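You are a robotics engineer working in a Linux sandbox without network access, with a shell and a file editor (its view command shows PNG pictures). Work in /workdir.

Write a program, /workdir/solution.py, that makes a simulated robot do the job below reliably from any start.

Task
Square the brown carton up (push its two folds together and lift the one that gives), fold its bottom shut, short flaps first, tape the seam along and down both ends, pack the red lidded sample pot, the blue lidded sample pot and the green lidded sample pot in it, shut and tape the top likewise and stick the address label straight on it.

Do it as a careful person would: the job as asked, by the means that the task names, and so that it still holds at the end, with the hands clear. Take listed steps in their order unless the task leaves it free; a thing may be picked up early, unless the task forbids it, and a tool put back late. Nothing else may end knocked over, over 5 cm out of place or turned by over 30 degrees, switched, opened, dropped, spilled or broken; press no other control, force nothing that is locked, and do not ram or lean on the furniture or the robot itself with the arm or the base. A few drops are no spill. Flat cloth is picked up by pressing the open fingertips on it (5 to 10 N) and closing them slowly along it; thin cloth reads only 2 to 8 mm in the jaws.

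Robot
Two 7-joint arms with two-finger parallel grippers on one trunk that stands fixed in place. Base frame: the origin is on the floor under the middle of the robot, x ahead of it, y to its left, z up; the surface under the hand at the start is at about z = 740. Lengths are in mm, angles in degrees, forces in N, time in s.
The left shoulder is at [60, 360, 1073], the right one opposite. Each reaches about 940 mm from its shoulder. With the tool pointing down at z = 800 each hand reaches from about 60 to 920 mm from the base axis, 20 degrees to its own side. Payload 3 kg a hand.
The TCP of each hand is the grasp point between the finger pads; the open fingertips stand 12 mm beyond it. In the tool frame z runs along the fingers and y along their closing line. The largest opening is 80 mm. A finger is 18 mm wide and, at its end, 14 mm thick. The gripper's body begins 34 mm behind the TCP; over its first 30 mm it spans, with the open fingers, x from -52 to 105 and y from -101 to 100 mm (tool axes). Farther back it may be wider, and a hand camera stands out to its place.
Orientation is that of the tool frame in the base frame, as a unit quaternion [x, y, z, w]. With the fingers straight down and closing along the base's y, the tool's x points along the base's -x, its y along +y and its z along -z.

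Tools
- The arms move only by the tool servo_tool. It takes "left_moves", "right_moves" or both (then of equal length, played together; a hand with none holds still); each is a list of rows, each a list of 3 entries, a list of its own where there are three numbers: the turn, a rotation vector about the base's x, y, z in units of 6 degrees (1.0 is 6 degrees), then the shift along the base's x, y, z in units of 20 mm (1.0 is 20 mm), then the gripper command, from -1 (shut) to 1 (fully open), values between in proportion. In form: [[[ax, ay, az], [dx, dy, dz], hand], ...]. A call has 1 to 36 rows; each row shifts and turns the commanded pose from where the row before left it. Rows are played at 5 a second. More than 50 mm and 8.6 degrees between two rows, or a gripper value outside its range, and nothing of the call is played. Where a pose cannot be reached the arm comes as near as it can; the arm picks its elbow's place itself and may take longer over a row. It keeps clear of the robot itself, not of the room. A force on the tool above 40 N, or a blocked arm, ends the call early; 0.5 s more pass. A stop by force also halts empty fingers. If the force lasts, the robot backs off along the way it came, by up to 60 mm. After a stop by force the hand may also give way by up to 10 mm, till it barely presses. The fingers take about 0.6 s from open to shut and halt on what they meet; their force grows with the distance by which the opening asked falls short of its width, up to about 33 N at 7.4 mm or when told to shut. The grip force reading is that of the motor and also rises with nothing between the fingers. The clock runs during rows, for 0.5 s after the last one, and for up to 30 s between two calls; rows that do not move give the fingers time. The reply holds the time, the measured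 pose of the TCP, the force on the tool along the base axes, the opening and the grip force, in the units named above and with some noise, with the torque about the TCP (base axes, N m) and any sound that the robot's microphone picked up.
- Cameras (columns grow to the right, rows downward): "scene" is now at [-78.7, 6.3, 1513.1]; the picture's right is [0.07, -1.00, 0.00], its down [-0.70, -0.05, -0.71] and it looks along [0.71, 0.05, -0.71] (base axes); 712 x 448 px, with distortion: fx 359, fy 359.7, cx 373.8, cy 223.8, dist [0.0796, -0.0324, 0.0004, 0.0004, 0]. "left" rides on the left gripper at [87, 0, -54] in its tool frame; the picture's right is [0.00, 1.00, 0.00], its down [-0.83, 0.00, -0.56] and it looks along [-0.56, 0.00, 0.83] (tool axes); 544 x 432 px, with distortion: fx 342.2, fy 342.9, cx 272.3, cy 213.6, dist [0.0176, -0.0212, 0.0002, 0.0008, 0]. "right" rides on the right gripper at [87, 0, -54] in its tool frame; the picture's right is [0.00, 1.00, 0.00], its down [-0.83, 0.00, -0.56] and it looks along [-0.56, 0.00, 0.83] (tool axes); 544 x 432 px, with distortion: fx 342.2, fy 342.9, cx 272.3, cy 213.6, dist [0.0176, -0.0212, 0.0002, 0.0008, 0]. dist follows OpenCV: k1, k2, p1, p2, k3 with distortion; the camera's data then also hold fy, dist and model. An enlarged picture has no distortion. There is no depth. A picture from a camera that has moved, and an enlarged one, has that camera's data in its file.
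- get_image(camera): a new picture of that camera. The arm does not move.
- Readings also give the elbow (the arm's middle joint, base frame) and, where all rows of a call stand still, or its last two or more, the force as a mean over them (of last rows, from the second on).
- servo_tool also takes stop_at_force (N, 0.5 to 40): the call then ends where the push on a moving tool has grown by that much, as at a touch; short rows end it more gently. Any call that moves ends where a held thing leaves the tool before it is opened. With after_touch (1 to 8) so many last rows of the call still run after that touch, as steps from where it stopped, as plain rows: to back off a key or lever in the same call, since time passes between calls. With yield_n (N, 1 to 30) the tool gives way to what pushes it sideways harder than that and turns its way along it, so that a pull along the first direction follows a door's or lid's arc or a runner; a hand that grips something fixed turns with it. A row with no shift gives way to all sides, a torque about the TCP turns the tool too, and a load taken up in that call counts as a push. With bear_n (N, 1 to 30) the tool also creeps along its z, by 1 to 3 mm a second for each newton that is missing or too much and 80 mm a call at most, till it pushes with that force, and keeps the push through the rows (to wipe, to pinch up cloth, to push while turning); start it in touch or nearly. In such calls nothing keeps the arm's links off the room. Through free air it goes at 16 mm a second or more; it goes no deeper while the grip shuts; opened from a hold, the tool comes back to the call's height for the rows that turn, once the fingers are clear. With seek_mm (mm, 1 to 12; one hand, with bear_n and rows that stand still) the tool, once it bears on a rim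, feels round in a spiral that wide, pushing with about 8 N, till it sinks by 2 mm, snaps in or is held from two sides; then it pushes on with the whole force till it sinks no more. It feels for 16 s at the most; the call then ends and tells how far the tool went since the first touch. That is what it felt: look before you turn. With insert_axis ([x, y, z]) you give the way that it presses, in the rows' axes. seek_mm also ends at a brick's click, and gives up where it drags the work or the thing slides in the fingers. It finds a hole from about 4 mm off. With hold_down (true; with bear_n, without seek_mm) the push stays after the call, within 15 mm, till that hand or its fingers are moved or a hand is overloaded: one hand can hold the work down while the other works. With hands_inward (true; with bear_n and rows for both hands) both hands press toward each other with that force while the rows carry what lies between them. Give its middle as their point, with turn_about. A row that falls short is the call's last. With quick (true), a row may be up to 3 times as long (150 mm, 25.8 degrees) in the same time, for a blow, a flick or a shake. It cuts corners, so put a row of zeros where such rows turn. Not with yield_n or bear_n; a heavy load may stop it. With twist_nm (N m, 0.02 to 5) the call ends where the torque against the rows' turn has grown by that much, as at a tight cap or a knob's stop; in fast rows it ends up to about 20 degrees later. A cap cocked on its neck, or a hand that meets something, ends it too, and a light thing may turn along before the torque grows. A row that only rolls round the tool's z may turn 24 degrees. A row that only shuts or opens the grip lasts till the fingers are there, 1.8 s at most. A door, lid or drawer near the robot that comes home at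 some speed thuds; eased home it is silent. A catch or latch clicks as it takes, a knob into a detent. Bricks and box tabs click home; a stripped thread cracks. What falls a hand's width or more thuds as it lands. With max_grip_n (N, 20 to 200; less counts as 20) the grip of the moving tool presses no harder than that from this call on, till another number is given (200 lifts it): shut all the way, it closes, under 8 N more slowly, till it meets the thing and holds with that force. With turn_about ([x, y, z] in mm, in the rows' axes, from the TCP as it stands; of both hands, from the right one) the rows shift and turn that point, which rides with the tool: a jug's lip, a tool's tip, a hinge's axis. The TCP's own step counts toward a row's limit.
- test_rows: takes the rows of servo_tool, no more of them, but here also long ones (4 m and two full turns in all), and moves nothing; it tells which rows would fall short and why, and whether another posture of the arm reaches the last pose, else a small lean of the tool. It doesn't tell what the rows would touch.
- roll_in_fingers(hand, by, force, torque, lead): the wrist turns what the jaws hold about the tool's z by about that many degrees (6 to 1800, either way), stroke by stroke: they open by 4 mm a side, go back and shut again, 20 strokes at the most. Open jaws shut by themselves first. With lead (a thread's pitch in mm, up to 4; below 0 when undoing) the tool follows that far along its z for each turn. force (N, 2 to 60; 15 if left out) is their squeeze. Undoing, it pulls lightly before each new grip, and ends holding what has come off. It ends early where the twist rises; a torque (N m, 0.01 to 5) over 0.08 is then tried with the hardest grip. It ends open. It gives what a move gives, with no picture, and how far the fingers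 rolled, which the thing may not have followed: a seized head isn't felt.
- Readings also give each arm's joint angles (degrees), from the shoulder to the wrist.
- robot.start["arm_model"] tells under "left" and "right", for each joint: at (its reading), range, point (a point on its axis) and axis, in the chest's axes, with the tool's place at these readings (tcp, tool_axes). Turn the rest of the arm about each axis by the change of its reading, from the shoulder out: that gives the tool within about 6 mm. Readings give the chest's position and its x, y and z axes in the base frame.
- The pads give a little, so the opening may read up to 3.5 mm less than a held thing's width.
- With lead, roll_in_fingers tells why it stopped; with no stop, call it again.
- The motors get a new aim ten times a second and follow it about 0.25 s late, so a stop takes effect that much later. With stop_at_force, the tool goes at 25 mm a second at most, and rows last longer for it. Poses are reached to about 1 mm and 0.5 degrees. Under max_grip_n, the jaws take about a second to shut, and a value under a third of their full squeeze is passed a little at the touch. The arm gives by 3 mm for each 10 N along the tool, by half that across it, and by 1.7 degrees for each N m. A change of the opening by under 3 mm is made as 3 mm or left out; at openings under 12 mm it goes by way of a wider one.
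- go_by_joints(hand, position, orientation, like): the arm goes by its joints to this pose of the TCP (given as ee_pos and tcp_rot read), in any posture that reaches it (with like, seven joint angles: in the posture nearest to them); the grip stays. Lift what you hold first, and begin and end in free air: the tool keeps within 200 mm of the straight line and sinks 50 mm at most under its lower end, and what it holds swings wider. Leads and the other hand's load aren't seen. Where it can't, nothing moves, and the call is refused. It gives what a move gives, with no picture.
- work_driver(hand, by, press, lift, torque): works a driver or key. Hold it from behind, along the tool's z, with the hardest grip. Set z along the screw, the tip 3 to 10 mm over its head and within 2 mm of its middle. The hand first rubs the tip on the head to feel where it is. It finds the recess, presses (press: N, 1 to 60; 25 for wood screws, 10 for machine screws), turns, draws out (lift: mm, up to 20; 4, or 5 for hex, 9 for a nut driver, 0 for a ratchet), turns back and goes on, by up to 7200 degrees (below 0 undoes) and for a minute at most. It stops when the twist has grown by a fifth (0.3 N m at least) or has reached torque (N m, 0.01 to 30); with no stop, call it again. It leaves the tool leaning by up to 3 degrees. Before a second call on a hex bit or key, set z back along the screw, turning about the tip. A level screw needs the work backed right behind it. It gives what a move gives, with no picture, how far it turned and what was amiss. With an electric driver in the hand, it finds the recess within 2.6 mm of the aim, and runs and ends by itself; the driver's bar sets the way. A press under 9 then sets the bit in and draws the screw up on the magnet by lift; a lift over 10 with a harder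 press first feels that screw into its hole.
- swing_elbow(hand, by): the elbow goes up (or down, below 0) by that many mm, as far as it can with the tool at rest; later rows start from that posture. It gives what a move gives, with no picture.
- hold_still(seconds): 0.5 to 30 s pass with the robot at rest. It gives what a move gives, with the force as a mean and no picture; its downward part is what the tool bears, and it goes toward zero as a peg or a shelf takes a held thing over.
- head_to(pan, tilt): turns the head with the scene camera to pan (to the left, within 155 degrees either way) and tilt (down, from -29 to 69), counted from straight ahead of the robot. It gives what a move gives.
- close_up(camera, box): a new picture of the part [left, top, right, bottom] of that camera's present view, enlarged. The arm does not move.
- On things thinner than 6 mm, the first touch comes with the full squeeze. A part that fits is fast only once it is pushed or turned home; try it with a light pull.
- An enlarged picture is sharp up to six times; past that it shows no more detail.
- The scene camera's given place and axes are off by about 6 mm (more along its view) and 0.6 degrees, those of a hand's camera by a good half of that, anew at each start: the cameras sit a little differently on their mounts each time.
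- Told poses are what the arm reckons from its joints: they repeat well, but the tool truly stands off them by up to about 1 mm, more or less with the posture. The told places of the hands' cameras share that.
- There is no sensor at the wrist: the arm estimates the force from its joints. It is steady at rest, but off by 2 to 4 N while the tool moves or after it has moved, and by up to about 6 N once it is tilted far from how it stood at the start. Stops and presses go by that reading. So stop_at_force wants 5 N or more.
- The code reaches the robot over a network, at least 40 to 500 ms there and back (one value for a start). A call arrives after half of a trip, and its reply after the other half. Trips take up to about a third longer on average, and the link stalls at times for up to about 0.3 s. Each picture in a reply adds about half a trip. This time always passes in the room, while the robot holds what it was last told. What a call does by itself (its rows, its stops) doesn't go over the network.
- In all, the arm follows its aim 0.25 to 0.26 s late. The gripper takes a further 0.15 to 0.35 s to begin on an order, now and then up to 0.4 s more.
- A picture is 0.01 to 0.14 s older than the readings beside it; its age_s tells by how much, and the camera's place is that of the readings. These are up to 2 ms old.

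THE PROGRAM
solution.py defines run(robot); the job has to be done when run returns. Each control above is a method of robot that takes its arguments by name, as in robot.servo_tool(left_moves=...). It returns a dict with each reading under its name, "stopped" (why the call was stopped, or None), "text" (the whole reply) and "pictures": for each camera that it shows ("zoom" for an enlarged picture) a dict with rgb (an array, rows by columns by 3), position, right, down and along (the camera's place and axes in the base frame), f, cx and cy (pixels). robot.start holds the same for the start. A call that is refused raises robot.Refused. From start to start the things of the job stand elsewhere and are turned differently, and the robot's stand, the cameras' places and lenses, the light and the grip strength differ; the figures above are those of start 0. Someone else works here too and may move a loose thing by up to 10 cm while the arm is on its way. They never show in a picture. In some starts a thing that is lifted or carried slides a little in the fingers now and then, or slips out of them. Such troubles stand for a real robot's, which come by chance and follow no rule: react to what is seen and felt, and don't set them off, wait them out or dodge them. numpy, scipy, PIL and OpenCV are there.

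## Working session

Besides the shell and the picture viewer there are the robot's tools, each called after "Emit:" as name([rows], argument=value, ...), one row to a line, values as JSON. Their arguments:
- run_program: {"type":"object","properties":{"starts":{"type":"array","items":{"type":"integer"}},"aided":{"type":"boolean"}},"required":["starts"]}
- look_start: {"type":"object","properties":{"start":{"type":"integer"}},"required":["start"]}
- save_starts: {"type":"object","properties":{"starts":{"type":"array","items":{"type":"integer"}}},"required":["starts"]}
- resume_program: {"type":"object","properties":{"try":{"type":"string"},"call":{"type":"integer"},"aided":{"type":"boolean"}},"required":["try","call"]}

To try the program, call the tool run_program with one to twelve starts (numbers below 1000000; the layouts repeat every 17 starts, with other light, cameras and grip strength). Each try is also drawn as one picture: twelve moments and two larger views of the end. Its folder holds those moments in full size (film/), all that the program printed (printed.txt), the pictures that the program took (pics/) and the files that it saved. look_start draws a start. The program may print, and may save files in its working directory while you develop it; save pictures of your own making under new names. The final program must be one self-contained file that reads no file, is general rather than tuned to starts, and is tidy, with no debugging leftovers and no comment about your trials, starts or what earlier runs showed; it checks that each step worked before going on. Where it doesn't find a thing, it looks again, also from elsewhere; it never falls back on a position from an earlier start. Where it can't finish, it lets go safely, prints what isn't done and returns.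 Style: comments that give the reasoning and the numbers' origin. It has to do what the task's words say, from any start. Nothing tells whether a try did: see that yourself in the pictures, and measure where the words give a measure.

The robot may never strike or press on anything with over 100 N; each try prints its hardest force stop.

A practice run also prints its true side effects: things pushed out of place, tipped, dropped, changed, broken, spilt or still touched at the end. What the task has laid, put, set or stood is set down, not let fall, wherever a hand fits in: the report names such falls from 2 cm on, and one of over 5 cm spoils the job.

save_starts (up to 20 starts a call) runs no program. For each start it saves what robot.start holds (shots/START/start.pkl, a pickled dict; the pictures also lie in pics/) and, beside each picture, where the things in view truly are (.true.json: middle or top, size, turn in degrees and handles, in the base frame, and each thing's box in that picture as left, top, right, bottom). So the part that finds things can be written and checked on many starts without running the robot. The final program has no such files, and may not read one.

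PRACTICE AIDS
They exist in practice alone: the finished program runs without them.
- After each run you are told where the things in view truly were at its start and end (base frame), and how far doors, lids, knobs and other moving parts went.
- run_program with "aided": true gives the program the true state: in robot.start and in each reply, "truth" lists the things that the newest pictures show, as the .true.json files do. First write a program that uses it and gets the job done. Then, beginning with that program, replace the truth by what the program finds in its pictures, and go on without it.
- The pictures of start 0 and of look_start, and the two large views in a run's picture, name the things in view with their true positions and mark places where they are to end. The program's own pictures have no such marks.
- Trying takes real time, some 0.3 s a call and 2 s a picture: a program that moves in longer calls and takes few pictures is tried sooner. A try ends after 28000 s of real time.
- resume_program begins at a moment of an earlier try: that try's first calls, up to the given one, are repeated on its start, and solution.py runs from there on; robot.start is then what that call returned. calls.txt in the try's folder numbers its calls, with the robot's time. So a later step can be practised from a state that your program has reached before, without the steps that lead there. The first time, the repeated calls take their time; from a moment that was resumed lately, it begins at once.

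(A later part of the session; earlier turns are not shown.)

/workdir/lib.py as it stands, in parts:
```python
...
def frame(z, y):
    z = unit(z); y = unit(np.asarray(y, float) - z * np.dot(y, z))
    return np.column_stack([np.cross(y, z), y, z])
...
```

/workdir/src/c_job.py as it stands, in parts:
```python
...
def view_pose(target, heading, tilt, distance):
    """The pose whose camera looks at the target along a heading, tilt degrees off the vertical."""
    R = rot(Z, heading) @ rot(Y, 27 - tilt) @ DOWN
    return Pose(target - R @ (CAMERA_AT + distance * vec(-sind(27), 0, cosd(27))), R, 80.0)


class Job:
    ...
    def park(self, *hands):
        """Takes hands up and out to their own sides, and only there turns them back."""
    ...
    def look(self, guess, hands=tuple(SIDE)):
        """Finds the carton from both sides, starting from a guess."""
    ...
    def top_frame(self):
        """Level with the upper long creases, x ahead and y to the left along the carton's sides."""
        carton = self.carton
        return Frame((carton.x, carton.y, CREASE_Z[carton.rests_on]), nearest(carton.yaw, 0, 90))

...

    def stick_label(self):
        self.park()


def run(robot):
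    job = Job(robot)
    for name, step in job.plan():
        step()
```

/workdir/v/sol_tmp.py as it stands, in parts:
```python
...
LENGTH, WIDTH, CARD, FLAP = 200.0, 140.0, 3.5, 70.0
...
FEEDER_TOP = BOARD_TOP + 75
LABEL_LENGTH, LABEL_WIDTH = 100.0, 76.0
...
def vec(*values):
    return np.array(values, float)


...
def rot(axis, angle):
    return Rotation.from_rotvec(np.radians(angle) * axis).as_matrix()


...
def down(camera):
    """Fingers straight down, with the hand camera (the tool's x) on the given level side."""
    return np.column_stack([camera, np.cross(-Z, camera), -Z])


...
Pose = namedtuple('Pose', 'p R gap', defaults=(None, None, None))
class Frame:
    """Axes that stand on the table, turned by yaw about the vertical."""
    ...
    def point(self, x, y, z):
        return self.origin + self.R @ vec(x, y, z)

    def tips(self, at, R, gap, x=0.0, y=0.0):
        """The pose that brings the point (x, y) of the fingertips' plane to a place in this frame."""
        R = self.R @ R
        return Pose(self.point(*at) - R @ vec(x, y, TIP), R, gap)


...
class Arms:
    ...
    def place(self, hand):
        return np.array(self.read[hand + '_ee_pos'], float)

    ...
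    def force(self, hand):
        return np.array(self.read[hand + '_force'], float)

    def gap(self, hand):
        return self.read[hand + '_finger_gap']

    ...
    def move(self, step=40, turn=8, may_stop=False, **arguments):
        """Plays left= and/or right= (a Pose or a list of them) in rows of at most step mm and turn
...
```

View /workdir/runs/052_start0/film.png

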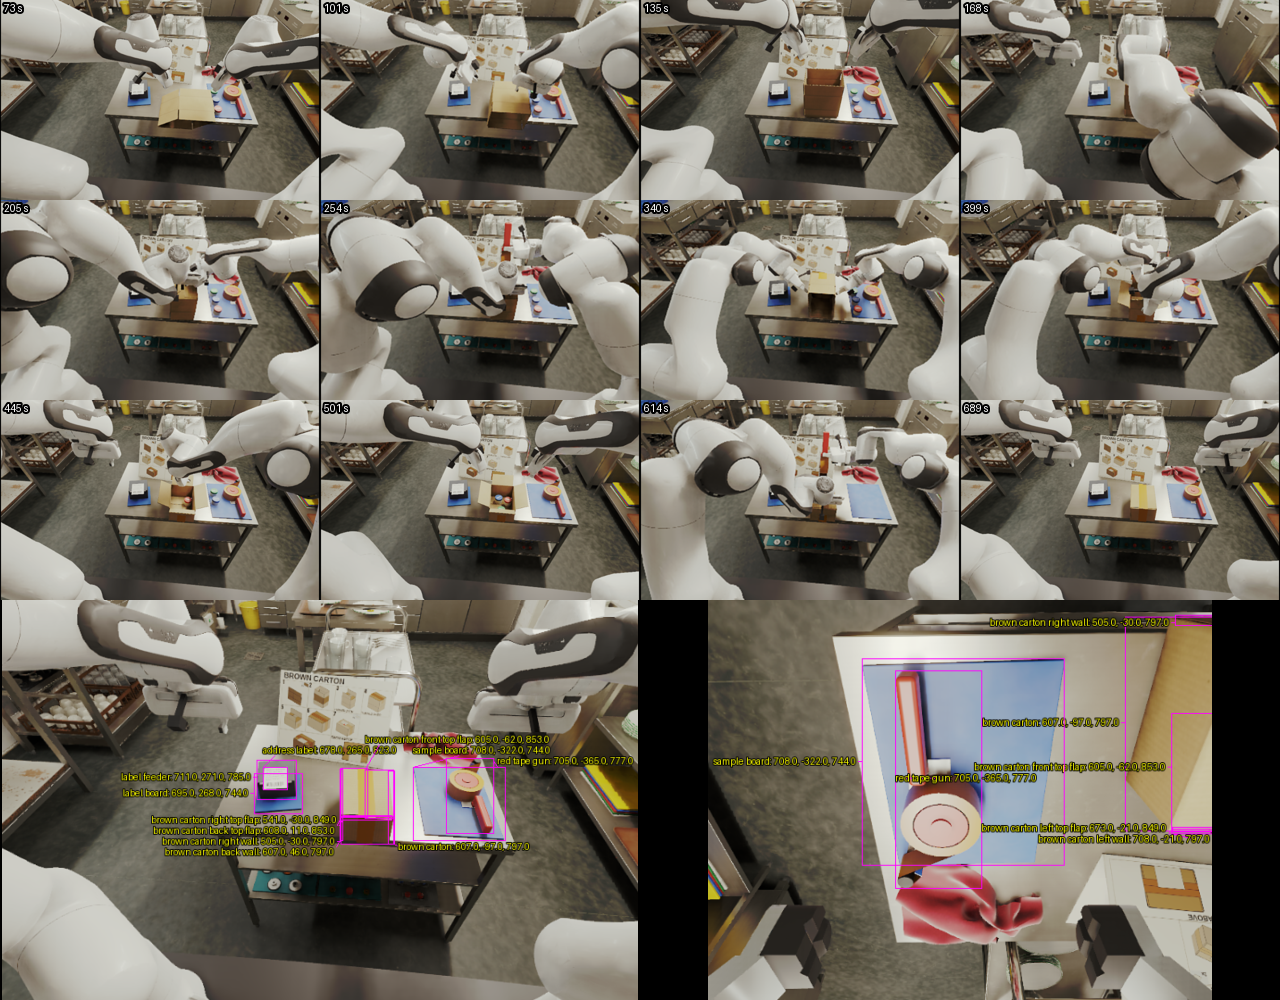

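```bash
cd /workdir && head -64 runs/052_start0/printed.txt; ls runs/052_start0 runs/052_start0/film; ls runs/052_start0/pics | grep png | tr '\n' ' '
```

```text
3 set the folds [call 42 t74]
   carton side (578.0 -46.0) yaw -90.0 sh 81.3 fl [0. 0. 0. 0.] tilt 0
   fmax 7 14 
4 stand the carton bottom up [call 56 t105]
   carton flaps (605.5 -21.5) yaw 90.8 sh 88.8 fl [0. 0. 0. 0.] tilt 90
   fmax 12 11 
5 fold the short bottom flaps [call 67 t133]
   carton flaps (605.5 -24.0) yaw 91.4 sh 88.6 fl [92. 90.  0.  0.] tilt 90
   fmax 5 5 
6 turn the carton [call 78 t154]
   park left [ 1.  -5.1  1. ] [-0.1  0.  -0.1] [-124   15  125  126  -13   63    8]
   carton flaps (606.5 -20.4) yaw -0.1 sh 87.3 fl [90. 92.  0. -0.] tilt 90
   fmax 1 3 
7 fold the long bottom flaps [call 91 t183]
   carton flaps (615.8 -25.8) yaw 1.7 sh 92.3 fl [90. 91. 90. 90.] tilt 90
   fmax 16 7 
8 tape the bottom [call 105 t215]
   park right [0.4 0.1 2.5] [ 0.1 -0.2 -0.1] [-128   12  134  126  -10   62   11]
   roll (126, -55, -15) [126.2   1.  -54.7] F [-1.   1.2 -4.3] g 21.9 L [-1.8 -0.7 14.9] [] 
   roll (118, -55, -15) [119.1   1.  -55.3] F [ 0.3  3.2 -3.7] g 21.9 L [-1.7 -0.1 14.9] [] 
   roll (110, -55, -15) [115.4   0.9 -56.2] F [ 5.1  2.9 -5.8] g 21.9 L [-3.1  0.3 16.3] [] 
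   roll (110, -35, -15) [115.5   0.3 -36.8] F [ 6.8  2.3 -4.5] g 21.9 L [-2.5  0.  15.3] ['rip'] 
   roll (110, -8, -15) [115.1   0.8  -9.3] F [ 3.7  3.  -4.4] g 21.9 L [-2.3  0.3 15.6] ['rip'] 
   roll (95, 11, -15) [92.8  1.1 13.2] F [-1.   1.5  0.9] g 21.9 L [-1.7  0.  15.4] ['rip'] 
   roll (30, 9.5, -10) [27.   1.  13.1] F [1.  2.9 4.5] g 21.9 L [-0.8  0.  15. ] ['rip', 'rip'] 
   roll (-100, 11, 0) [-104.     2.5   11.9] F [-3.   3.9  0.4] g 21.9 L [-3.1  1.7 13. ] ['rip', 'rip', 'rip', 'rip'] 
   roll (-124, -10, 50) [-123.4    3.5   -9.5] F [ 1.3  2.4 -4.8] g 21.9 L [-3.2  0.3 13.6] [] 
   roll (-113, -12, 52) [-116.4    4.6  -14.2] F [-4.5  1.7 -2.7] g 21.9 L [-3.2 -0.4 12.3] ['rip'] 
   roll (-110, -30, 52) [-114.2    4.   -32.5] F [-4.2  3.2 -5.9] g 22.1 L [-1.5 -0.3 11.5] ['rip'] 
   roll (-109, -62, 52) [-113.7    4.   -65.2] F [-4.8  2.4 -2.6] g 22.1 L [-1.4 -0.5 12. ] ['rip'] 
   roll (-140, 50, 0) [-140.2    3.6   50. ] F [ 0.2 -0.8 -4.9] g 21.9 L [-1.3 -0.2 13.3] ['snap'] 
   park left [ 2.  -0.5  0.7] [-0.2 -0.1 -0.2] [-120   16  121  126  -15   63    9]
   STOP 137 stopped in row 9 (right hand): the force on the tool changed by as much as was asked; the commanded pose now l
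   park right [-0.2 -0.1 -0.8] [-0.2  0.2  0. ] [-36 -10  38 126   7  62  -2]
   carton flaps (616.5 -24.5) yaw 2.0 sh 92.4 fl [90. 91. 90. 90.] tilt 90
   fmax 17 8 
9 turn the carton over [call 146 t320]
   carton end (648.5 -19.5) yaw -1.1 sh 90.0 fl [0. 0. 0. 0.] tilt 92
   carton bottom (605.0 -21.0) yaw 0.6 sh 87.8 fl [-0.  0.  1.  1.] tilt 90
   fmax 11 10 
10 open the top flaps [call 168 t375]
   park left [ 0.7 -0.1  0.5] [-0.5  0.1 -0.1] [ 18  -9 -20 127  -3  62   0]
   park right [-2.9 -0.6 -1.2] [-0.2  0.2  0.2] [ -5  -9   8 127   1  62   2]
   carton bottom (604.0 -21.2) yaw 0.8 sh 87.6 fl [-55. -58. -64. -65.] tilt 90
   fmax 9 10 
11 pack the pots [call 183 t415]
   park left [1.7 0.3 0.6] [-0.3  0.1  0.1] [ 22  -9 -23 126  -4  62   0]
   park right [ 0.5 -0.6  0.5] [ 0.3  0.2 -0.6] [ -6  -8   9 126   2  62   2]
   carton bottom (604.0 -21.2) yaw 0.8 sh 87.6 fl [-55. -58. -64. -65.] tilt 90
   fmax 2 4 
12 fold the short top flaps [call 235 t500]
   park left [1.5 0.8 1.6] [-0.2  0.  -0.2] [ 20  -9 -21 126  -3  62   0]
   park right [ 0.5 -0.2  0.6] [-0.1  0.  -0.2] [ 14  -8 -10 127  -2  62   5]
   carton bottom (604.0 -21.5) yaw -0.8 sh 87.6 fl [ 69.  69. -64. -65.] tilt 90
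   fmax 5 4 
13 fold the long top flaps [call 249 t533]
   carton bottom (606.0 -26.5) yaw 2.0 sh 88.0 fl [90. 90. 90. 90.] tilt 90
   fmax 12 8 
14 tape the top [call 265 t580]
   park right [ 1.6 -1.3  1. ] [ 0.3  0.  -0.5] [-10  -8  12 126   2  62   2]
   roll (126, -55, -15) [126.4  -0.2 -53.3] F [ 0.3  3.4 -4.4] g 21.9 L [-1.   0.5 11.7] [] 
   roll (118, -55, -15) [118.9  -0.9 -53.8] F [-0.8  1.5 -3.9] g 21.9 L [-1.1  0.7 11.8] [] 
   roll (110, -55, -15) [115.6  -0.8 -54.8] F [ 3.2  2.5 -3.2] g 21.9 L [-1.1  0.7 11.5] ['rip'] 
   roll (110, -35, -15) [115.2  -1.3 -35.5] F [ 3.2  1.7 -4.9] g 21.9 L [-0.8  0.4 11.4] ['rip'] 
runs/052_start0:
calls.txt
film
film.png
looks.pkl
pics
printed.txt
solution.py
state03.pkl
state04.pkl
state05.pkl
state06.pkl
state07.pkl
state08.pkl
state09.pkl
state10.pkl
state11.pkl
state12.pkl
state13.pkl
state14.pkl
state15.pkl

runs/052_start0/film:
00_73s.png
01_101s.png
02_135s.png
03_168s.png
04_205s.png
05_254s.png
06_340s.png
07_399s.png
08_445s.png
09_501s.png
10_614s.png
11_689s.png
056_zoom.png 071_left.png 072_right.png 073_scene.png 074_zoom.png 085_left.png 086_right.png 087_scene.png 088_zoom.png 098_left.png 099_right.png 100_scene.png 101_zoom.png 113_left.png 114_right.png 115_scene.png 116_zoom.png 130_right.png 131_scene.png 132_zoom.png 136_right.png 138_right.png 176_left.png 177_right.png 178_scene.png 179_zoom.png 188_left.png 189_right.png 190_scene.png 191_zoom.png 200_left.png 201_right.png 202_scene.png 203_zoom.png 216_left.png 217_right.png 218_scene.png 219_zoom.png 221_scene.png 222_zoom.png 224_right.png 226_right.png 237_scene.png 238_zoom.png 240_right.png 242_right.png 253_scene.png 254_zoom.png 256_right.png 258_right.png 271_left.png 272_right.png 273_scene.png 274_zoom.png 286_left.png 287_right.png 288_scene.png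 289_zoom.png 304_right.png 305_scene.png 306_zoom.png 309_right.png 311_right.png 344_left.png 345_right.png 347_scene.png 348_zoom.png 
```

```bash
cd /workdir && head -40 runs/052_start0/calls.txt | cut -c1-150; tail -3 runs/052_start0/calls.txt | cut -c1-150; ls runs/052_start0/pics | wc -l; ls runs/050_start0/pics | grep png | tr '\n' ' '; python3 -c "
import pickle
for l in pickle.load(open('runs/052_start0/looks.pkl','rb')): print(l['kind'],l['stage'],l['shots'])"; cat mont.py; cat lib.py
```

```text
1 2.3 s servo_tool
2 2.7 s get_image
3 3.3 s get_image
4 3.8 s get_image
5 4.4 s close_up
6 7.0 s servo_tool
7 7.3 s get_image
8 7.9 s get_image
9 10.3 s servo_tool
10 10.7 s get_image
11 11.2 s get_image
12 13.5 s servo_tool
13 13.9 s get_image
14 14.4 s get_image
15 16.8 s servo_tool
16 17.2 s get_image
17 17.7 s get_image
18 18.3 s get_image
19 18.8 s close_up
20 24.8 s servo_tool
21 26.7 s servo_tool
22 30.6 s servo_tool
23 32.9 s servo_tool
24 37.6 s servo_tool
25 37.9 s get_image
26 38.5 s get_image
27 39.0 s get_image
28 39.6 s close_up
29 45.7 s servo_tool
30 47.3 s servo_tool
31 49.2 s servo_tool
32 50.5 s servo_tool
33 55.4 s servo_tool
34 59.9 s servo_tool
35 63.4 s servo_tool
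36 64.9 s servo_tool
37 67.0 s servo_tool
38 71.6 s servo_tool
39 72.0 s get_image
40 72.6 s get_image
304 683.7 s close_up
305 687.4 s servo_tool
306 689.0 s swing_elbow
134
036_zoom.png 051_left.png 052_right.png 053_scene.png 054_zoom.png 061_scene.png 062_zoom.png carton set the folds ['053_left', '054_right', '055_scene', '056_zoom']
carton stand the carton bottom up ['064_left', '065_right', '066_scene', '067_zoom']
carton fold the short bottom flaps ['075_left', '076_right', '077_scene', '078_zoom']
carton turn the carton ['088_left', '089_right', '090_scene', '091_zoom']
carton fold the long bottom flaps ['103_right', '104_scene', '105_zoom']
gun tape the bottom ['109_right']
gun tape the bottom ['111_right']
carton tape the bottom ['143_left', '144_right', '145_scene', '146_zoom']
carton turn the carton over ['154_left', '155_right', '156_scene', '157_zoom']
carton turn the carton over ['165_left', '166_right', '167_scene', '168_zoom']
carton open the top flaps ['180_left', '181_right', '182_scene', '183_zoom']
pots pack the pots ['185_scene', '186_zoom']
pot pack the pots ['188_right']
pot pack the pots ['190_right']
pots pack the pots ['200_scene', '201_zoom']
pot pack the pots ['203_right']
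pot pack the pots ['205_right']
pots pack the pots ['215_scene', '216_zoom']
pot pack the pots ['218_right']
pot pack the pots ['220_right']
carton pack the pots ['232_left', '233_right', '234_scene', '235_zoom']
carton fold the short top flaps ['246_left', '247_right', '248_scene', '249_zoom']
carton fold the long top flaps ['263_right', '264_scene', '265_zoom']
gun tape the top ['268_right']
gun tape the top ['270_right']
carton tape the top ['301_left', '302_right', '303_scene', '304_zoom']
import sys,cv2,numpy as np,glob,os
def mont(files,out,cols=2,w=712):
    ims=[]
    for f in files:
        i=cv2.imread(f); i=cv2.resize(i,(w,int(i.shape[0]*w/i.shape[1])),interpolation=cv2.INTER_AREA if w<i.shape[1] else cv2.INTER_CUBIC)
        cv2.putText(i,os.path.basename(f)[:-4],(4,14),0,0.5,(0,0,0),3);cv2.putText(i,os.path.basename(f)[:-4],(4,14),0,0.5,(0,255,255),1); ims.append(i)
    rows=[]
    for k in range(0,len(ims),cols):
        r=ims[k:k+cols]; H=max(i.shape[0] for i in r)
        r=[np.pad(i,((0,H-i.shape[0]),(0,0),(0,0))) for i in r]
        while len(r)<cols: r.append(r[0]*0)
        rows.append(np.hstack(r))
    cv2.imwrite(out,np.vstack(rows))
if __name__=='__main__':
    mont(sys.argv[3:],'/workdir/v/m.png',int(sys.argv[1]),int(sys.argv[2]))
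import numpy as np, cv2
from scipy.spatial.transform import Rotation as Rot, Slerp
np.set_printoptions(precision=1, suppress=True, linewidth=200)
A = lambda *v: np.array(v, float)
def unit(v):
    v = np.asarray(v, float); return v / np.linalg.norm(v)
def frame(z, y):
    z = unit(z); y = unit(np.asarray(y, float) - z * np.dot(y, z))
    return np.column_stack([np.cross(y, z), y, z])
def framex(z, x):
    return frame(z, np.cross(z, x))
def rot(axis, deg):
    return Rot.from_rotvec(unit(axis) * np.radians(deg)).as_matrix()
def rotvec(R): return np.degrees(Rot.from_matrix(R).as_rotvec())
def cosd(a): return np.cos(np.radians(a))
def sind(a): return np.sin(np.radians(a))
X, Y, Z = np.eye(3)
DOWN = frame(-Z, Y)
HANDS = ('left', 'right')
def proj(pic, P):
    d = np.asarray(P, float) - pic['position']
    z = d @ pic['along']; x = d @ pic['right'] / z; y = d @ pic['down'] / z
    k = pic.get('dist')
    if k is not None:
        r2 = x*x + y*y; f = 1 + k[0]*r2 + k[1]*r2**2 + k[4]*r2**3
        x, y = x*f + 2*k[2]*x*y + k[3]*(r2+2*x*x), y*f + k[2]*(r2+2*y*y) + 2*k[3]*x*y
    return np.stack([pic['cx'] + pic['f']*x, pic['cy'] + pic.get('fy', pic['f'])*y], -1)
CAM_P = A(87, 0, -54); CAM_A = unit([-0.56, 0, 0.83])
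def look_pose(target, R, dist):
    return np.asarray(target, float) - R @ (CAM_P + CAM_A * dist)

class Bot:
    def __init__(s, robot):
        s.r = robot; s.last = robot.start; s.T = {}
        if 'left_ee_pos' not in s.last: s.last = robot.hold_still(seconds=0.5)
        s.g = {h: (float(np.clip(s.last[h + '_finger_gap'], 0, 80)) if s.last[h+'_gripper_force'] < 5 else 0.) for h in HANDS}
        s.cmd = {h: (s.pos(h), s.R(h)) for h in HANDS}
        s.note(robot.start)
    def note(s, r):
        if r.get('truth'):
            t = r['truth']; t = t['things'] if isinstance(t, dict) else t
            s.T = {x['name'].replace('brown carton ', ''): x for x in t}
    def pos(s, h): return np.array(s.last[h + '_ee_pos'], float)
    def R(s, h): return Rot.from_quat(s.last[h + '_tcp_rot']).as_matrix()
    def F(s, h): return np.array(s.last[h + '_force'], float)
    def gap(s, h): return s.last[h + '_finger_gap']
    def call(s, name, **k):
        r = getattr(s.r, name)(**k)
        if 'left_ee_pos' in r: s.last = r
        s.note(r)
        return r
    def sync(s, hands=HANDS):
        for h in hands: s.cmd[h] = (s.pos(h), s.R(h))
    def path(s, step=40, turn=8, **k):
        """left=/right= lists of (p,R,gap) waypoints (None keeps)."""
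        W = {h: k.pop(h) for h in HANDS if h in k}
        rows = {h: [] for h in W}
        cur = {h: s.cmd[h] for h in W}
        for i in range(max(map(len, W.values()))):
            nxt, n = {}, 1
            for h in W:
                t = (list(W[h][i]) if i < len(W[h]) else []) + [None] * 3
                p = cur[h][0] if t[0] is None else np.array(t[0], float)
                R = cur[h][1] if t[1] is None else t[1]
                if t[2] is not None: s.g[h] = t[2]
                nxt[h] = (p, R)
                n = max(n, int(np.ceil(np.linalg.norm(p - cur[h][0]) / step - 1e-6)),
                        int(np.ceil(np.linalg.norm(rotvec(R @ cur[h][1].T)) / turn - 1e-6)))
            for h in W:
                rows[h] += [[(rotvec(nxt[h][1] @ cur[h][1].T) / n / 6).tolist(), ((nxt[h][0] - cur[h][0]) / n / 20).tolist(), s.g[h] / 40 - 1]] * n
            cur = nxt
        N = len(next(iter(rows.values())))
        for i in range(0, N, 36):
            r = s.call('servo_tool', **{h + '_moves': rows[h][i:i + 36] for h in W}, **k)
            if r['stopped']:
                print('   STOP', r['stopped'][8:75]); s.sync(W); return r
        for h in W:
            s.cmd[h] = cur[h]
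            e = np.linalg.norm(s.pos(h) - cur[h][0]); ea = np.linalg.norm(rotvec(s.R(h) @ cur[h][1].T))
            if e > 25 or ea > 6 or any(h + ' hand' in l and 'short by' in l for l in r['text'].split('\n')):
                print('   SHORT', h, round(e, 1), round(ea, 1), s.last[h + '_joint angles'], [l[-95:] for l in r['text'].split('\n') if 'short by' in l]); s.sync([h])
        return r
    def go(s, **k):
        return s.path(**{a: ([v] if a in HANDS else v) for a, v in k.items()})
    def st(s, tag='', hands=HANDS):
        print(tag, 't%.0f' % s.last['time'], *['%s p%s d%s F%s g%.1f' % (h[0].upper(), s.pos(h), s.pos(h) - s.cmd[h][0], s.F(h), s.gap(h)) for h in hands])
    def ang(s):
        return ' '.join('%s=%g' % (''.join(w[0] for w in n.split()), x['now']) for n, x in sorted(s.T.items()) if 'now' in x)
    def snap(s, tag='', at=(680, 0, 830), size=260):
        if not hasattr(s, 'scene'): s.scene = s.call('get_image', camera='scene')['pictures']['scene']
        c = proj(s.scene, at); w = size * s.scene['f'] / np.linalg.norm(np.array(at) - s.scene['position'])
        r = s.call('close_up', camera='scene', box=[int(c[0] - w), int(c[1] - w * .63), int(c[0] + w), int(c[1] + w * .63)])
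        c = s.T.get('brown carton')
        print('  [%s]' % tag, s.ang(), c and (c['centre'], c['yaw'], c['tilt']))
        return r
def ray(pic, uv):
    uv = np.asarray(uv, float); K = np.array([[pic['f'],0,pic['cx']],[0,pic.get('fy',pic['f']),pic['cy']],[0,0,1]])
    n = cv2.undistortPoints(uv.reshape(-1,1,2), K, np.array(pic['dist'],float) if pic.get('dist') is not None else None).reshape(-1,2)
    d = np.asarray(pic['along']) + n[:,:1]*np.asarray(pic['right']) + n[:,1:]*np.asarray(pic['down'])
    return d.reshape(uv.shape[:-1]+(3,))
def hit(pic, uv, z):
    d = ray(pic, uv); o = np.asarray(pic['position'])
    return o + d * ((z - o[2]) / d[..., 2:])
def loadpic(f):
    import json
    p = {k: (np.array(v) if isinstance(v, list) else v) for k, v in json.load(open(f[:-4] + '.json')).items()}
    p['rgb'] = cv2.imread(f)[..., ::-1].copy(); return p
def tri(obs):
    M=np.zeros((3,3)); r=np.zeros(3)
    for p,uv in obs:
        d=unit(ray(p,uv)); Q=np.eye(3)-np.outer(d,d); M+=Q; r+=Q@p['position']
    return np.linalg.solve(M,r)
```

```bash
cd /workdir && P=runs/052_start0/pics; python3 mont.py 3 544 $P/176_left.png $P/177_right.png $P/179_zoom.png $P/271_left.png $P/272_right.png $P/274_zoom.png $P/344_left.png $P/345_right.png $P/348_zoom.png
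```

```text
(no output)
```

View /workdir/v/m.png

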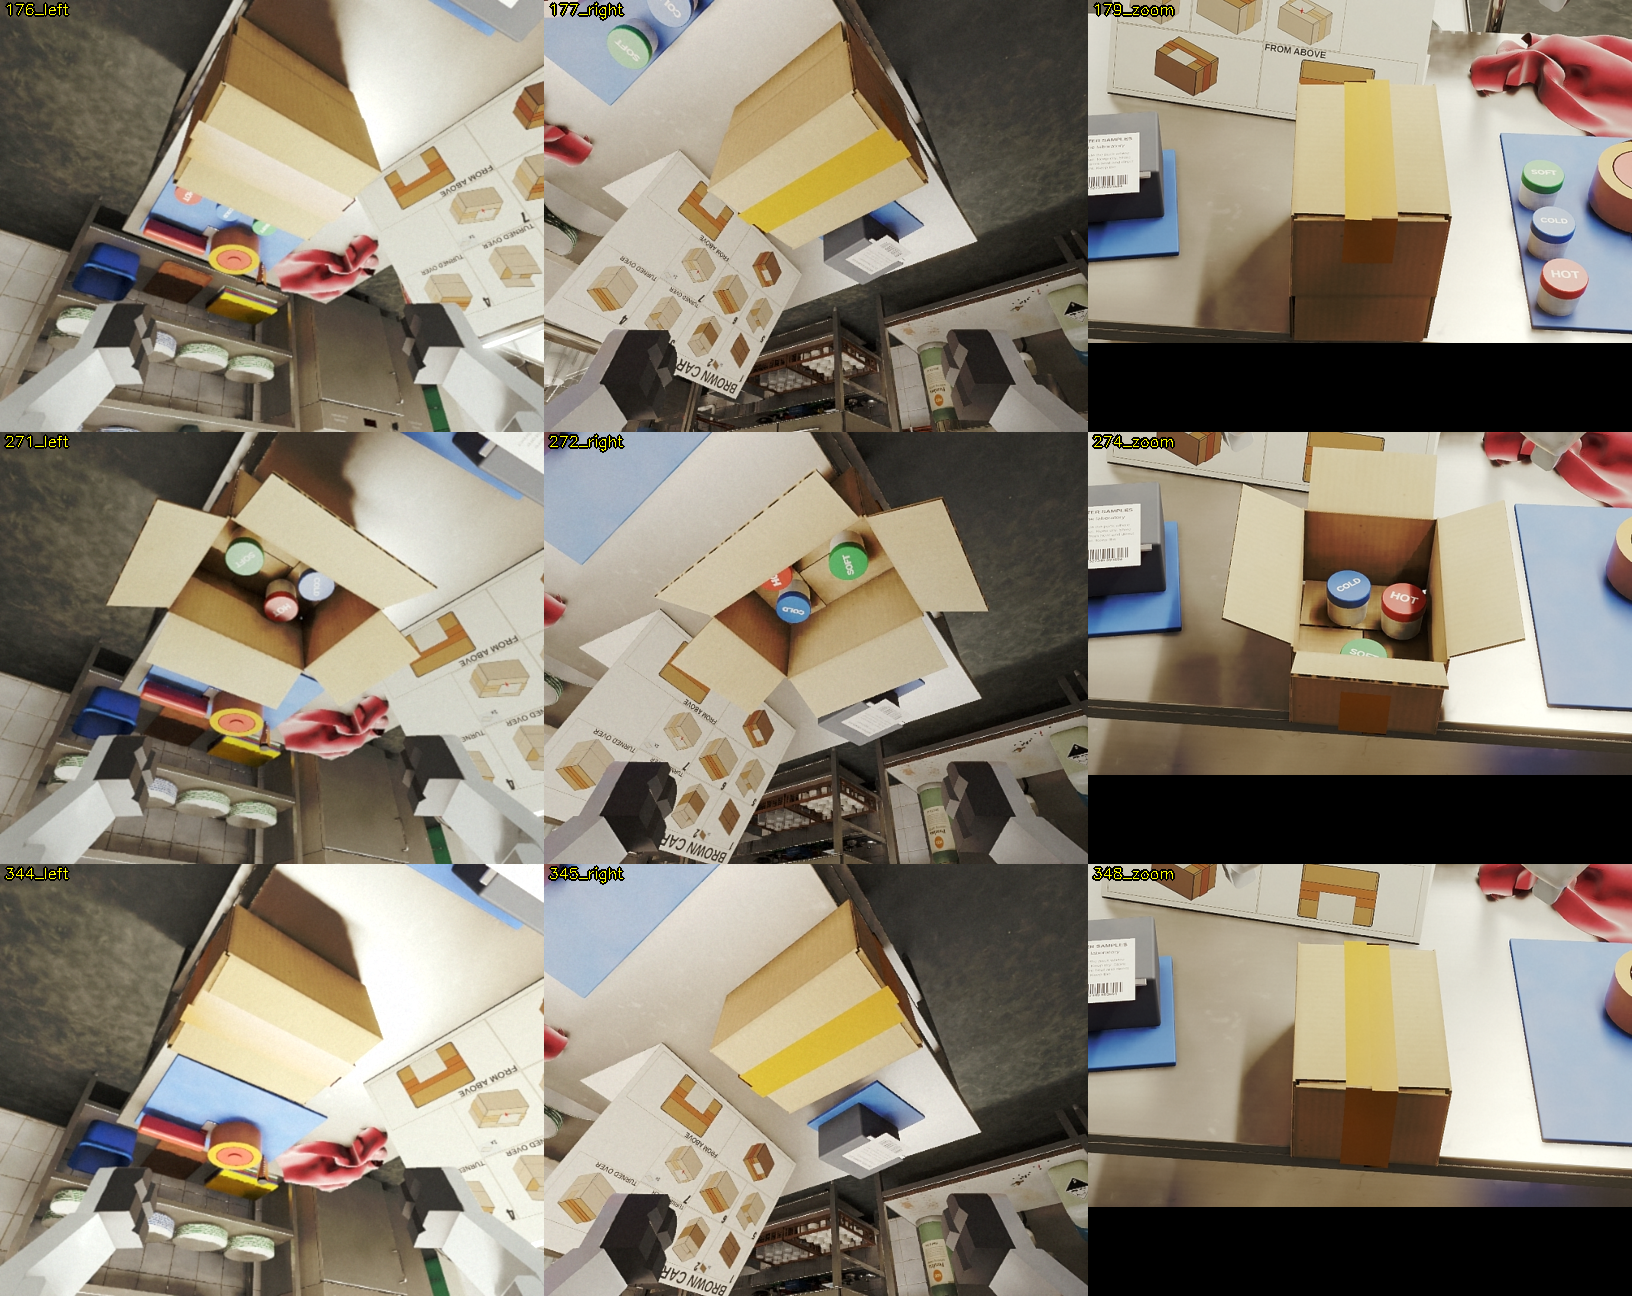

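```bash
cd /workdir && python3 - <<'P'
s=open('src/c_job.py').read()
old=s[s.index("    def stick_label(self):"):s.index("def run(robot):")]
new='''    def stick_label(self):
        arms, top = self.arms, self.top_frame()
        self.park()
        feeder = Frame((*self.label[:2], FEEDER_TOP), self.label[2])

        def pinch(frame, x, y, z, pitch, gap):
            return frame.tips((x, y, z), rot(Y, pitch - 90) @ down(Y), gap)

        held = -LABEL_LENGTH / 2 + 14
        arms.move(left=[pinch(feeder, held - 60, 0, 150, 50, 34), pinch(feeder, held - 45, 0, 25, 32, 34)])
        self.peek(feeder.point(0, 0, 0), 'scene')
        arms.move(left=[pinch(feeder, held - 25, 0, 0, 32, 34), pinch(feeder, held, 0, -1, 32, 34)], step=10)
        self.peek(feeder.point(0, 0, 0), 'scene')
        arms.move(left=Pose(gap=0))
        self.peek(feeder.point(0, 0, 0), 'scene')
        arms.move(left=pinch(feeder, held - 10, 0, 25, 32, 0), step=5)
        self.peek(feeder.point(0, 0, 0), 'scene')
        arms.move(left=pinch(feeder, held - 10, 0, 130, 32, 0), step=15)
        self.peek(feeder.point(0, 0, 100), 'scene')
        arms.move(left=pinch(top, held, 30, 120, 45, 0), right=view_pose(top.point(0, 30, 30), 100, 70, 330), step=25)
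        self.peek(top.point(0, 0, 100), 'right')
        for z in (70, 40, 25, 16):
            arms.move(left=pinch(top, held, 30, z, 45, 0), step=6)
            self.peek(top.point(0, 0, 0), 'right')

    def peek(self, at, cam):
        r = self.arms.robot
        r.T = {}
        pic = r.get_image(camera='left')
        pic = r.get_image(camera=cam)['pictures'][cam]
        if cam == 'scene':
            d = at - pic['position']; z = d @ pic['along']
            c = vec(pic['cx'] + pic['f'] * (d @ pic['right']) / z, pic['cy'] + pic['f'] * (d @ pic['down']) / z); w = 130 * pic['f'] / z
            r.close_up(camera='scene', box=[int(c[0] - w), int(c[1] - w * .75), int(c[0] + w), int(c[1] + w * .75)])
        print('   ', self.arms.place('left'), self.arms.force('left'), self.arms.gap('left'), self.arms.force('right'), self.arms.sounds, {k: v for k, v in r.T.get('address label', {}).items() if k in ('centre', 'yaw', 'tilt', 'size')})


'''
s=s.replace(old,new)
open('src/c_job.py','w').write(s)
P
./mk truth from 52 15
```

```text
resume 052_start0 call 304
```

Emit:
resume_program(try="052_start0", call=304, aided=true)

```text
start 0: the program ran to its end; ended at 727 s after 37 calls; force stops 0; side effects: wc label is still touched; picture: runs/053_start0/film.png
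truly, at the start (base frame, mm): brown carton middle [676.0, 52.0, 742.0], turned -86.0 degrees; red lidded sample pot middle [581.0, -239.0, 770.0], turned -89.0 degrees; brown carton inside top [626.0, 49.0, 813.0], turned -86.0 degrees; blue lidded sample pot middle [661.0, -238.0, 770.0], turned -89.0 degrees; green lidded sample pot middle [741.0, -236.0, 770.0], turned -89.0 degrees; address label middle [678.0, 265.0, 823.0], turned -79.0 degrees; brown carton left bottom flap middle [587.0, 77.0, 748.0], turned to 0.0 degrees (shut 90.0, open 0.0); brown carton front bottom flap middle [585.0, 46.0, 742.0], turned to 0.0 degrees (shut 90.0, open 0.0); brown carton left wall middle [674.0, 82.0, 748.0], turned to 2.0 degrees (shut 90.0, open 0.0); red tape gun middle [701.0, -362.0, 777.0], turned 1.0 degrees; label feeder middle [711.0, 271.0, 785.0], turned -79.0 degrees; sample board middle [708.0, -322.0, 745.0], turned -89.0 degrees; label board middle [695.0, 268.0, 744.0], turned -79.0 degrees; brown carton left top flap middle [761.0, 88.0, 748.0], turned to 0.0 degrees (shut 90.0, open 0.0); brown carton front top flap middle [767.0, 59.0, 742.0], turned to 0.0 degrees (shut 90.0, open 0.0); brown carton back bottom flap middle [594.0, -93.0, 751.0], turned to 0.0 degrees (shut 90.0, open 0.0)
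truly, at the end (base frame, mm): brown carton middle [609.0, -97.0, 797.0], turned -177.0 degrees; address label middle [604.0, 4.0, 867.0], turned -87.0 degrees; brown carton right top flap middle [542.0, -30.0, 849.0], turned to 89.9 degrees (shut 90.0, open 0.0); brown carton back top flap middle [609.0, 11.0, 853.0], turned to 90.2 degrees (shut 90.0, open 0.0); brown carton front top flap middle [607.0, -62.0, 853.0], turned to 90.2 degrees (shut 90.0, open 0.0); brown carton right wall middle [506.0, -30.0, 797.0], turned to 92.2 degrees (shut 90.0, open 0.0); brown carton back wall middle [608.0, 46.0, 797.0], turned to 87.8 degrees (shut 90.0, open 0.0); brown carton left top flap middle [674.0, -21.0, 849.0], turned to 89.9 degrees (shut 90.0, open 0.0); brown carton left wall middle [710.0, -21.0, 797.0], turned to 92.2 degrees (shut 90.0, open 0.0); red tape gun middle [705.0, -365.0, 777.0], turned 1.0 degrees; sample board middle [708.0, -322.0, 744.0], turned -89.0 degrees; label feeder middle [708.0, 270.0, 785.0], turned -79.0 degrees; label board middle [692.0, 267.0, 744.0], turned -79.0 degrees; carton leaflet middle [975.0, 101.0, 873.0], turned -99.0 degrees; wine red napkin middle [994.0, -306.0, 757.0], its own corners [[950.0, -199.0, 741.0], [1083.0, -253.0, 749.0], [1035.0, -420.0, 741.0], [881.0, -366.0, 741.0]], 38% lying open
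truly, parts that move: brown carton left bottom flap turns from 90 (shut) to 0 (open) degrees: 0 at the start, 0 to 172 on the way, 89.7 at the end; brown carton front bottom flap turns from 90 (shut) to 0 (open) degrees: 0 at the start, -0.3 to 90.4 on the way, 90 at the end; brown carton left wall turns from 90 (shut) to 0 (open) degrees: 2 at the start, 2 to 135 on the way, 92.2 at the end; brown carton left top flap turns from 90 (shut) to 0 (open) degrees: 0 at the start, -107.2 to 133.7 on the way, 89.9 at the end; brown carton front top flap turns from 90 (shut) to 0 (open) degrees: 0 at the start, -125.8 to 90.3 on the way, 90.2 at the end; brown carton back bottom flap turns from 90 (shut) to 0 (open) degrees: 0 at the start, 0 to 90.4 on the way, 90 at the end; brown carton back wall turns from 90 (shut) to 0 (open) degrees: 145.4 at the start, 45 to 145.4 on the way, 87.8 at the end; brown carton right bottom flap turns from 90 (shut) to 0 (open) degrees: 0 at the start, 0 to 172 on the way, 89.7 at the end
15 stick the label [call 304 t684]
   park left [ 0.2  1.1 -0.5] [-0.1 -0.1  0. ] [-147   10  146  127   -6   62    2]
   park right [ 0.2  0.7 -0.1] [ 0.3  0.1 -0.2] [-19  -9  22 127   4  62   1]
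    [587.9 247.2 854. ] [-1.  -0.1  0.1] 33.7 [-0.2 -0.6 -0.2] [] {'centre': [678.0, 265.0, 823.0], 'size': [76.0, 100.0, 0.0], 'yaw': -79.0, 'tilt': 0}
    [631.8 257.5 828.1] [-1.1  0.2 -1.1] 33.7 [-1.   0.9 -1.8] [] {'centre': [678.0, 265.0, 823.0], 'size': [76.0, 100.0, 0.0], 'yaw': -79.0, 'tilt': 0}
    [632.5 257.1 834.8] [-2.9  1.7 15.9] 2.6 [-2.8 -0.5  0. ] [] {'centre': [679.0, 265.0, 829.0], 'size': [76.0, 100.0, 0.0], 'yaw': -79.0, 'tilt': 0}
    [622.3 254.8 853.4] [ 0.2 -0.3 -1.3] 0.3 [-2.6 -0.6 -1.7] [] {'centre': [667.0, 262.0, 839.0], 'size': [76.0, 100.0, 0.0], 'yaw': -79.0, 'tilt': 17}
    [622.1 254.8 958.9] [-0.9 -0.6 -1.6] 0.3 [-1.9  2.   1.6] [] {'centre': [659.0, 261.0, 928.0], 'size': [76.0, 100.0, 0.0], 'yaw': -79.0, 'tilt': 41}
    [560.6   3.2 981.5] [-0.2  1.2 -0.9] 0.3 [-0.8 -0.2  0.4] [] {'centre': [591.0, 3.0, 944.0], 'size': [76.0, 100.0, 0.0], 'yaw': -88.0, 'tilt': 53}
    [561.    2.8 930.7] [-0.9 -0.3 -0.2] 0.3 [ 0.2 -0.9 -0.1] [] {'centre': [591.0, 3.0, 893.0], 'size': [76.0, 100.0, 0.0], 'yaw': -88.0, 'tilt': 52}
    [560.7   2.9 900.9] [-0.7 -0.9  0.9] 0.3 [-2.4  0.4  0.7] [] {'centre': [602.0, 3.0, 878.0], 'size': [76.0, 100.0, 0.0], 'yaw': -88.0, 'tilt': 27}
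    [560.6   3.  885.7] [-1.5 -0.1  1.4] 0.3 [-2.4  0.5  0.8] [] {'centre': [604.0, 3.0, 871.0], 'size': [76.0, 100.0, 0.0], 'yaw': -88.0, 'tilt': 12}
    [560.2   2.8 877.5] [-0.2 -0.4  3.2] 0.3 [-1.5  1.   0.1] [] {'centre': [604.0, 3.0, 867.0], 'size': [76.0, 100.0, 0.0], 'yaw': -87.0, 'tilt': 0}
   fmax 16 3
```

```bash
cd /workdir && P=runs/053_start0/pics; ls $P | grep png | tr '\n' ' '; F=($(ls $P/*zoom.png)); R=($(ls $P/*right.png)); L=($(ls $P/*left.png)); python3 mont.py 4 440 ${F[@]:2:4} ${L[0]} ${L[2]} ${L[4]} ${L[9]} ${R[0]} ${R[2]} ${R[3]} ${R[4]}
```

```text
355_zoom.png 359_left.png 360_scene.png 361_zoom.png 363_left.png 364_scene.png 365_zoom.png 367_left.png 368_scene.png 369_zoom.png 371_left.png 372_scene.png 373_zoom.png 375_left.png 376_scene.png 377_zoom.png 379_left.png 380_right.png 382_left.png 383_right.png 385_left.png 386_right.png 388_left.png 389_right.png 391_left.png 392_right.png 
```

View /workdir/v/m.png

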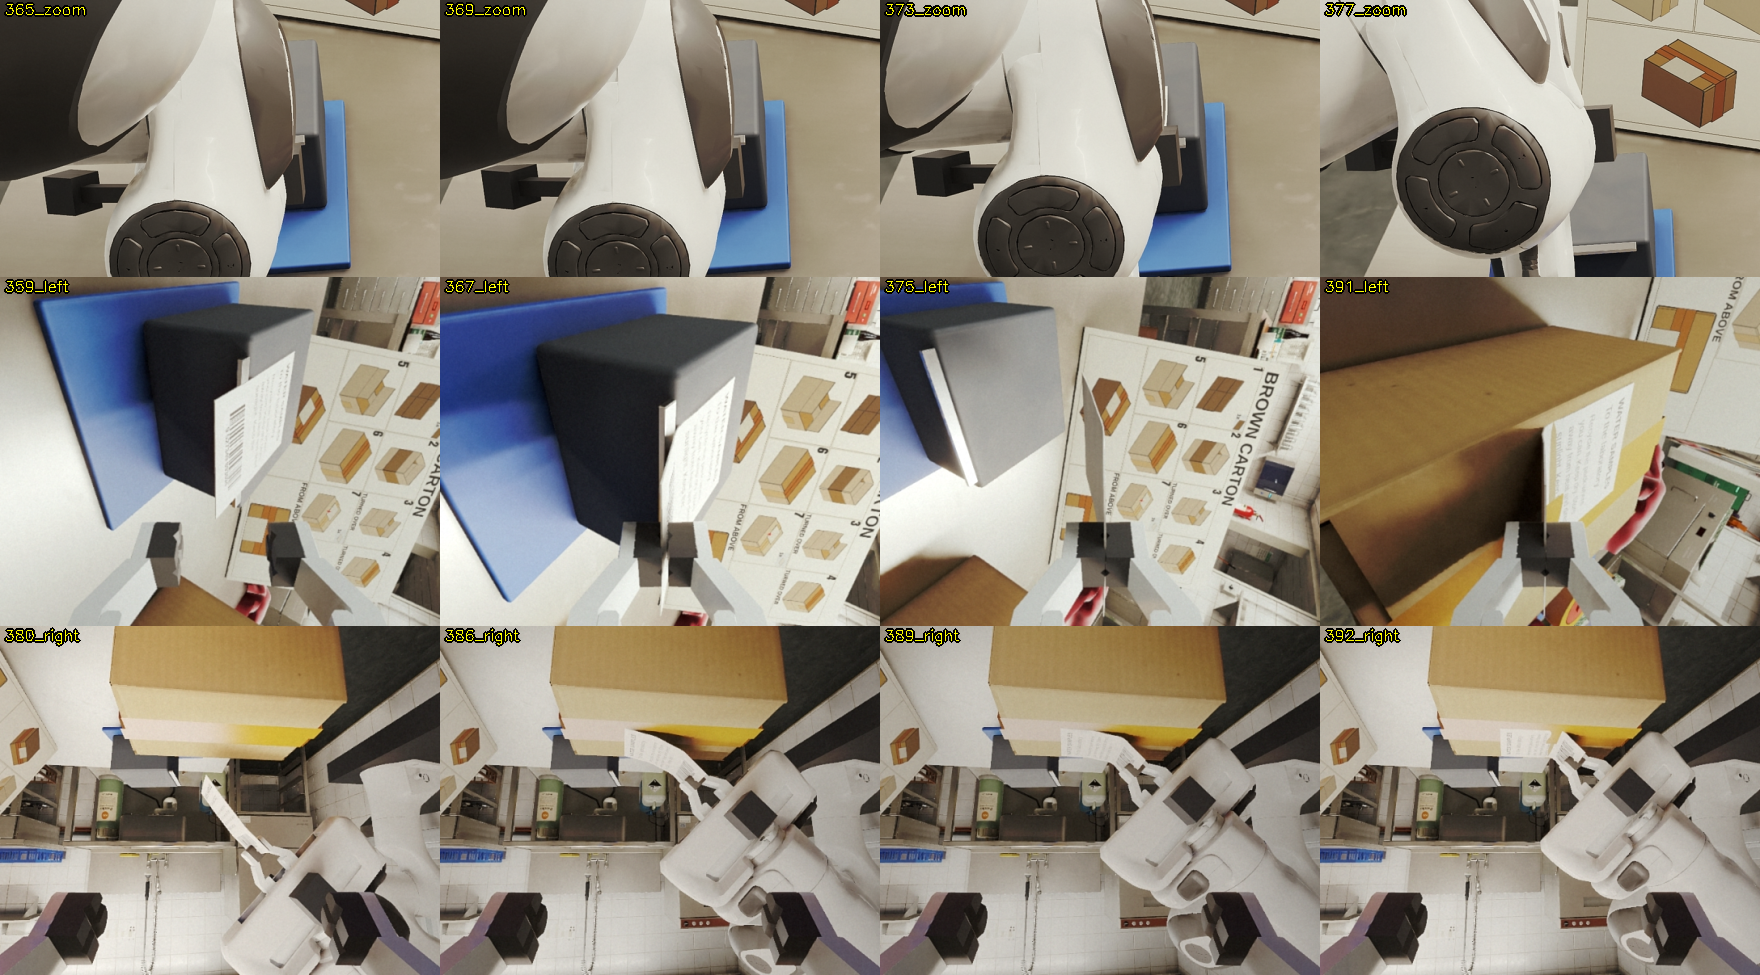

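```bash
cd /workdir && python3 - <<'P'
s=open('src/c_job.py').read()
old=s[s.index("        held = -LABEL_LENGTH / 2 + 14"):s.index("    def peek(")]
new='''        held = -LABEL_LENGTH / 2 + 13
        arms.move(left=[pinch(feeder, held - 60, 0, 150, 50, 44), pinch(feeder, held - 45, 0, 25, 32, 44)])
        arms.move(left=[pinch(feeder, held - 25, 0, 6, 32, 44), pinch(feeder, held, 0, 6, 32, 44)], step=10)
        arms.move(left=Pose(gap=0))
        self.peek(feeder.point(0, 0, 0), None)
        arms.move(left=pinch(feeder, held + 4, 0, 30, 32, 0), step=5)
        arms.move(left=pinch(feeder, held + 10, 0, 130, 32, 0), step=15)
        self.peek(feeder.point(0, 0, 100), None)
        arms.move(left=pinch(top, held + 8, 30, 120, 45, 0), right=view_pose(top.point(-10, 30, 10), 100, 68, 260), step=25)
        for x, z, gap in ((8, 36, 0), (4, 25, 0), (0, 14, 0), (0, 17, 8), (-8, 17, 8), (-20, 17, 8), (-30, 40, 8)):
            arms.move(left=pinch(top, held + x, 30, z, 45, gap), step=5)
            self.peek(top.point(0, 0, 0), 'right')

        def wipe(x, y, z):
            return top.tips((x, y, z + CARD / 2), down(Y), 0)

        arms.move(left=[wipe(-40, 30, 90), wipe(30, 30, 20)])
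        for x, z in ((30, -2), (0, -2), (-40, -2), (-40, 40)):
            arms.move(left=wipe(x, 30, z), step=5)
            self.peek(top.point(0, 0, 0), 'right')
        self.park()
        self.look(self.carton)

'''
s=s.replace(old,new)
s=s.replace("        pic = r.get_image(camera='left')\n        pic = r.get_image(camera=cam)['pictures'][cam]\n","        cam = cam or 'left'\n        pic = r.get_image(camera=cam)['pictures'][cam]\n")
open('src/c_job.py','w').write(s)
P
./mk truth from 52 15
```

```text
resume 052_start0 call 304
```

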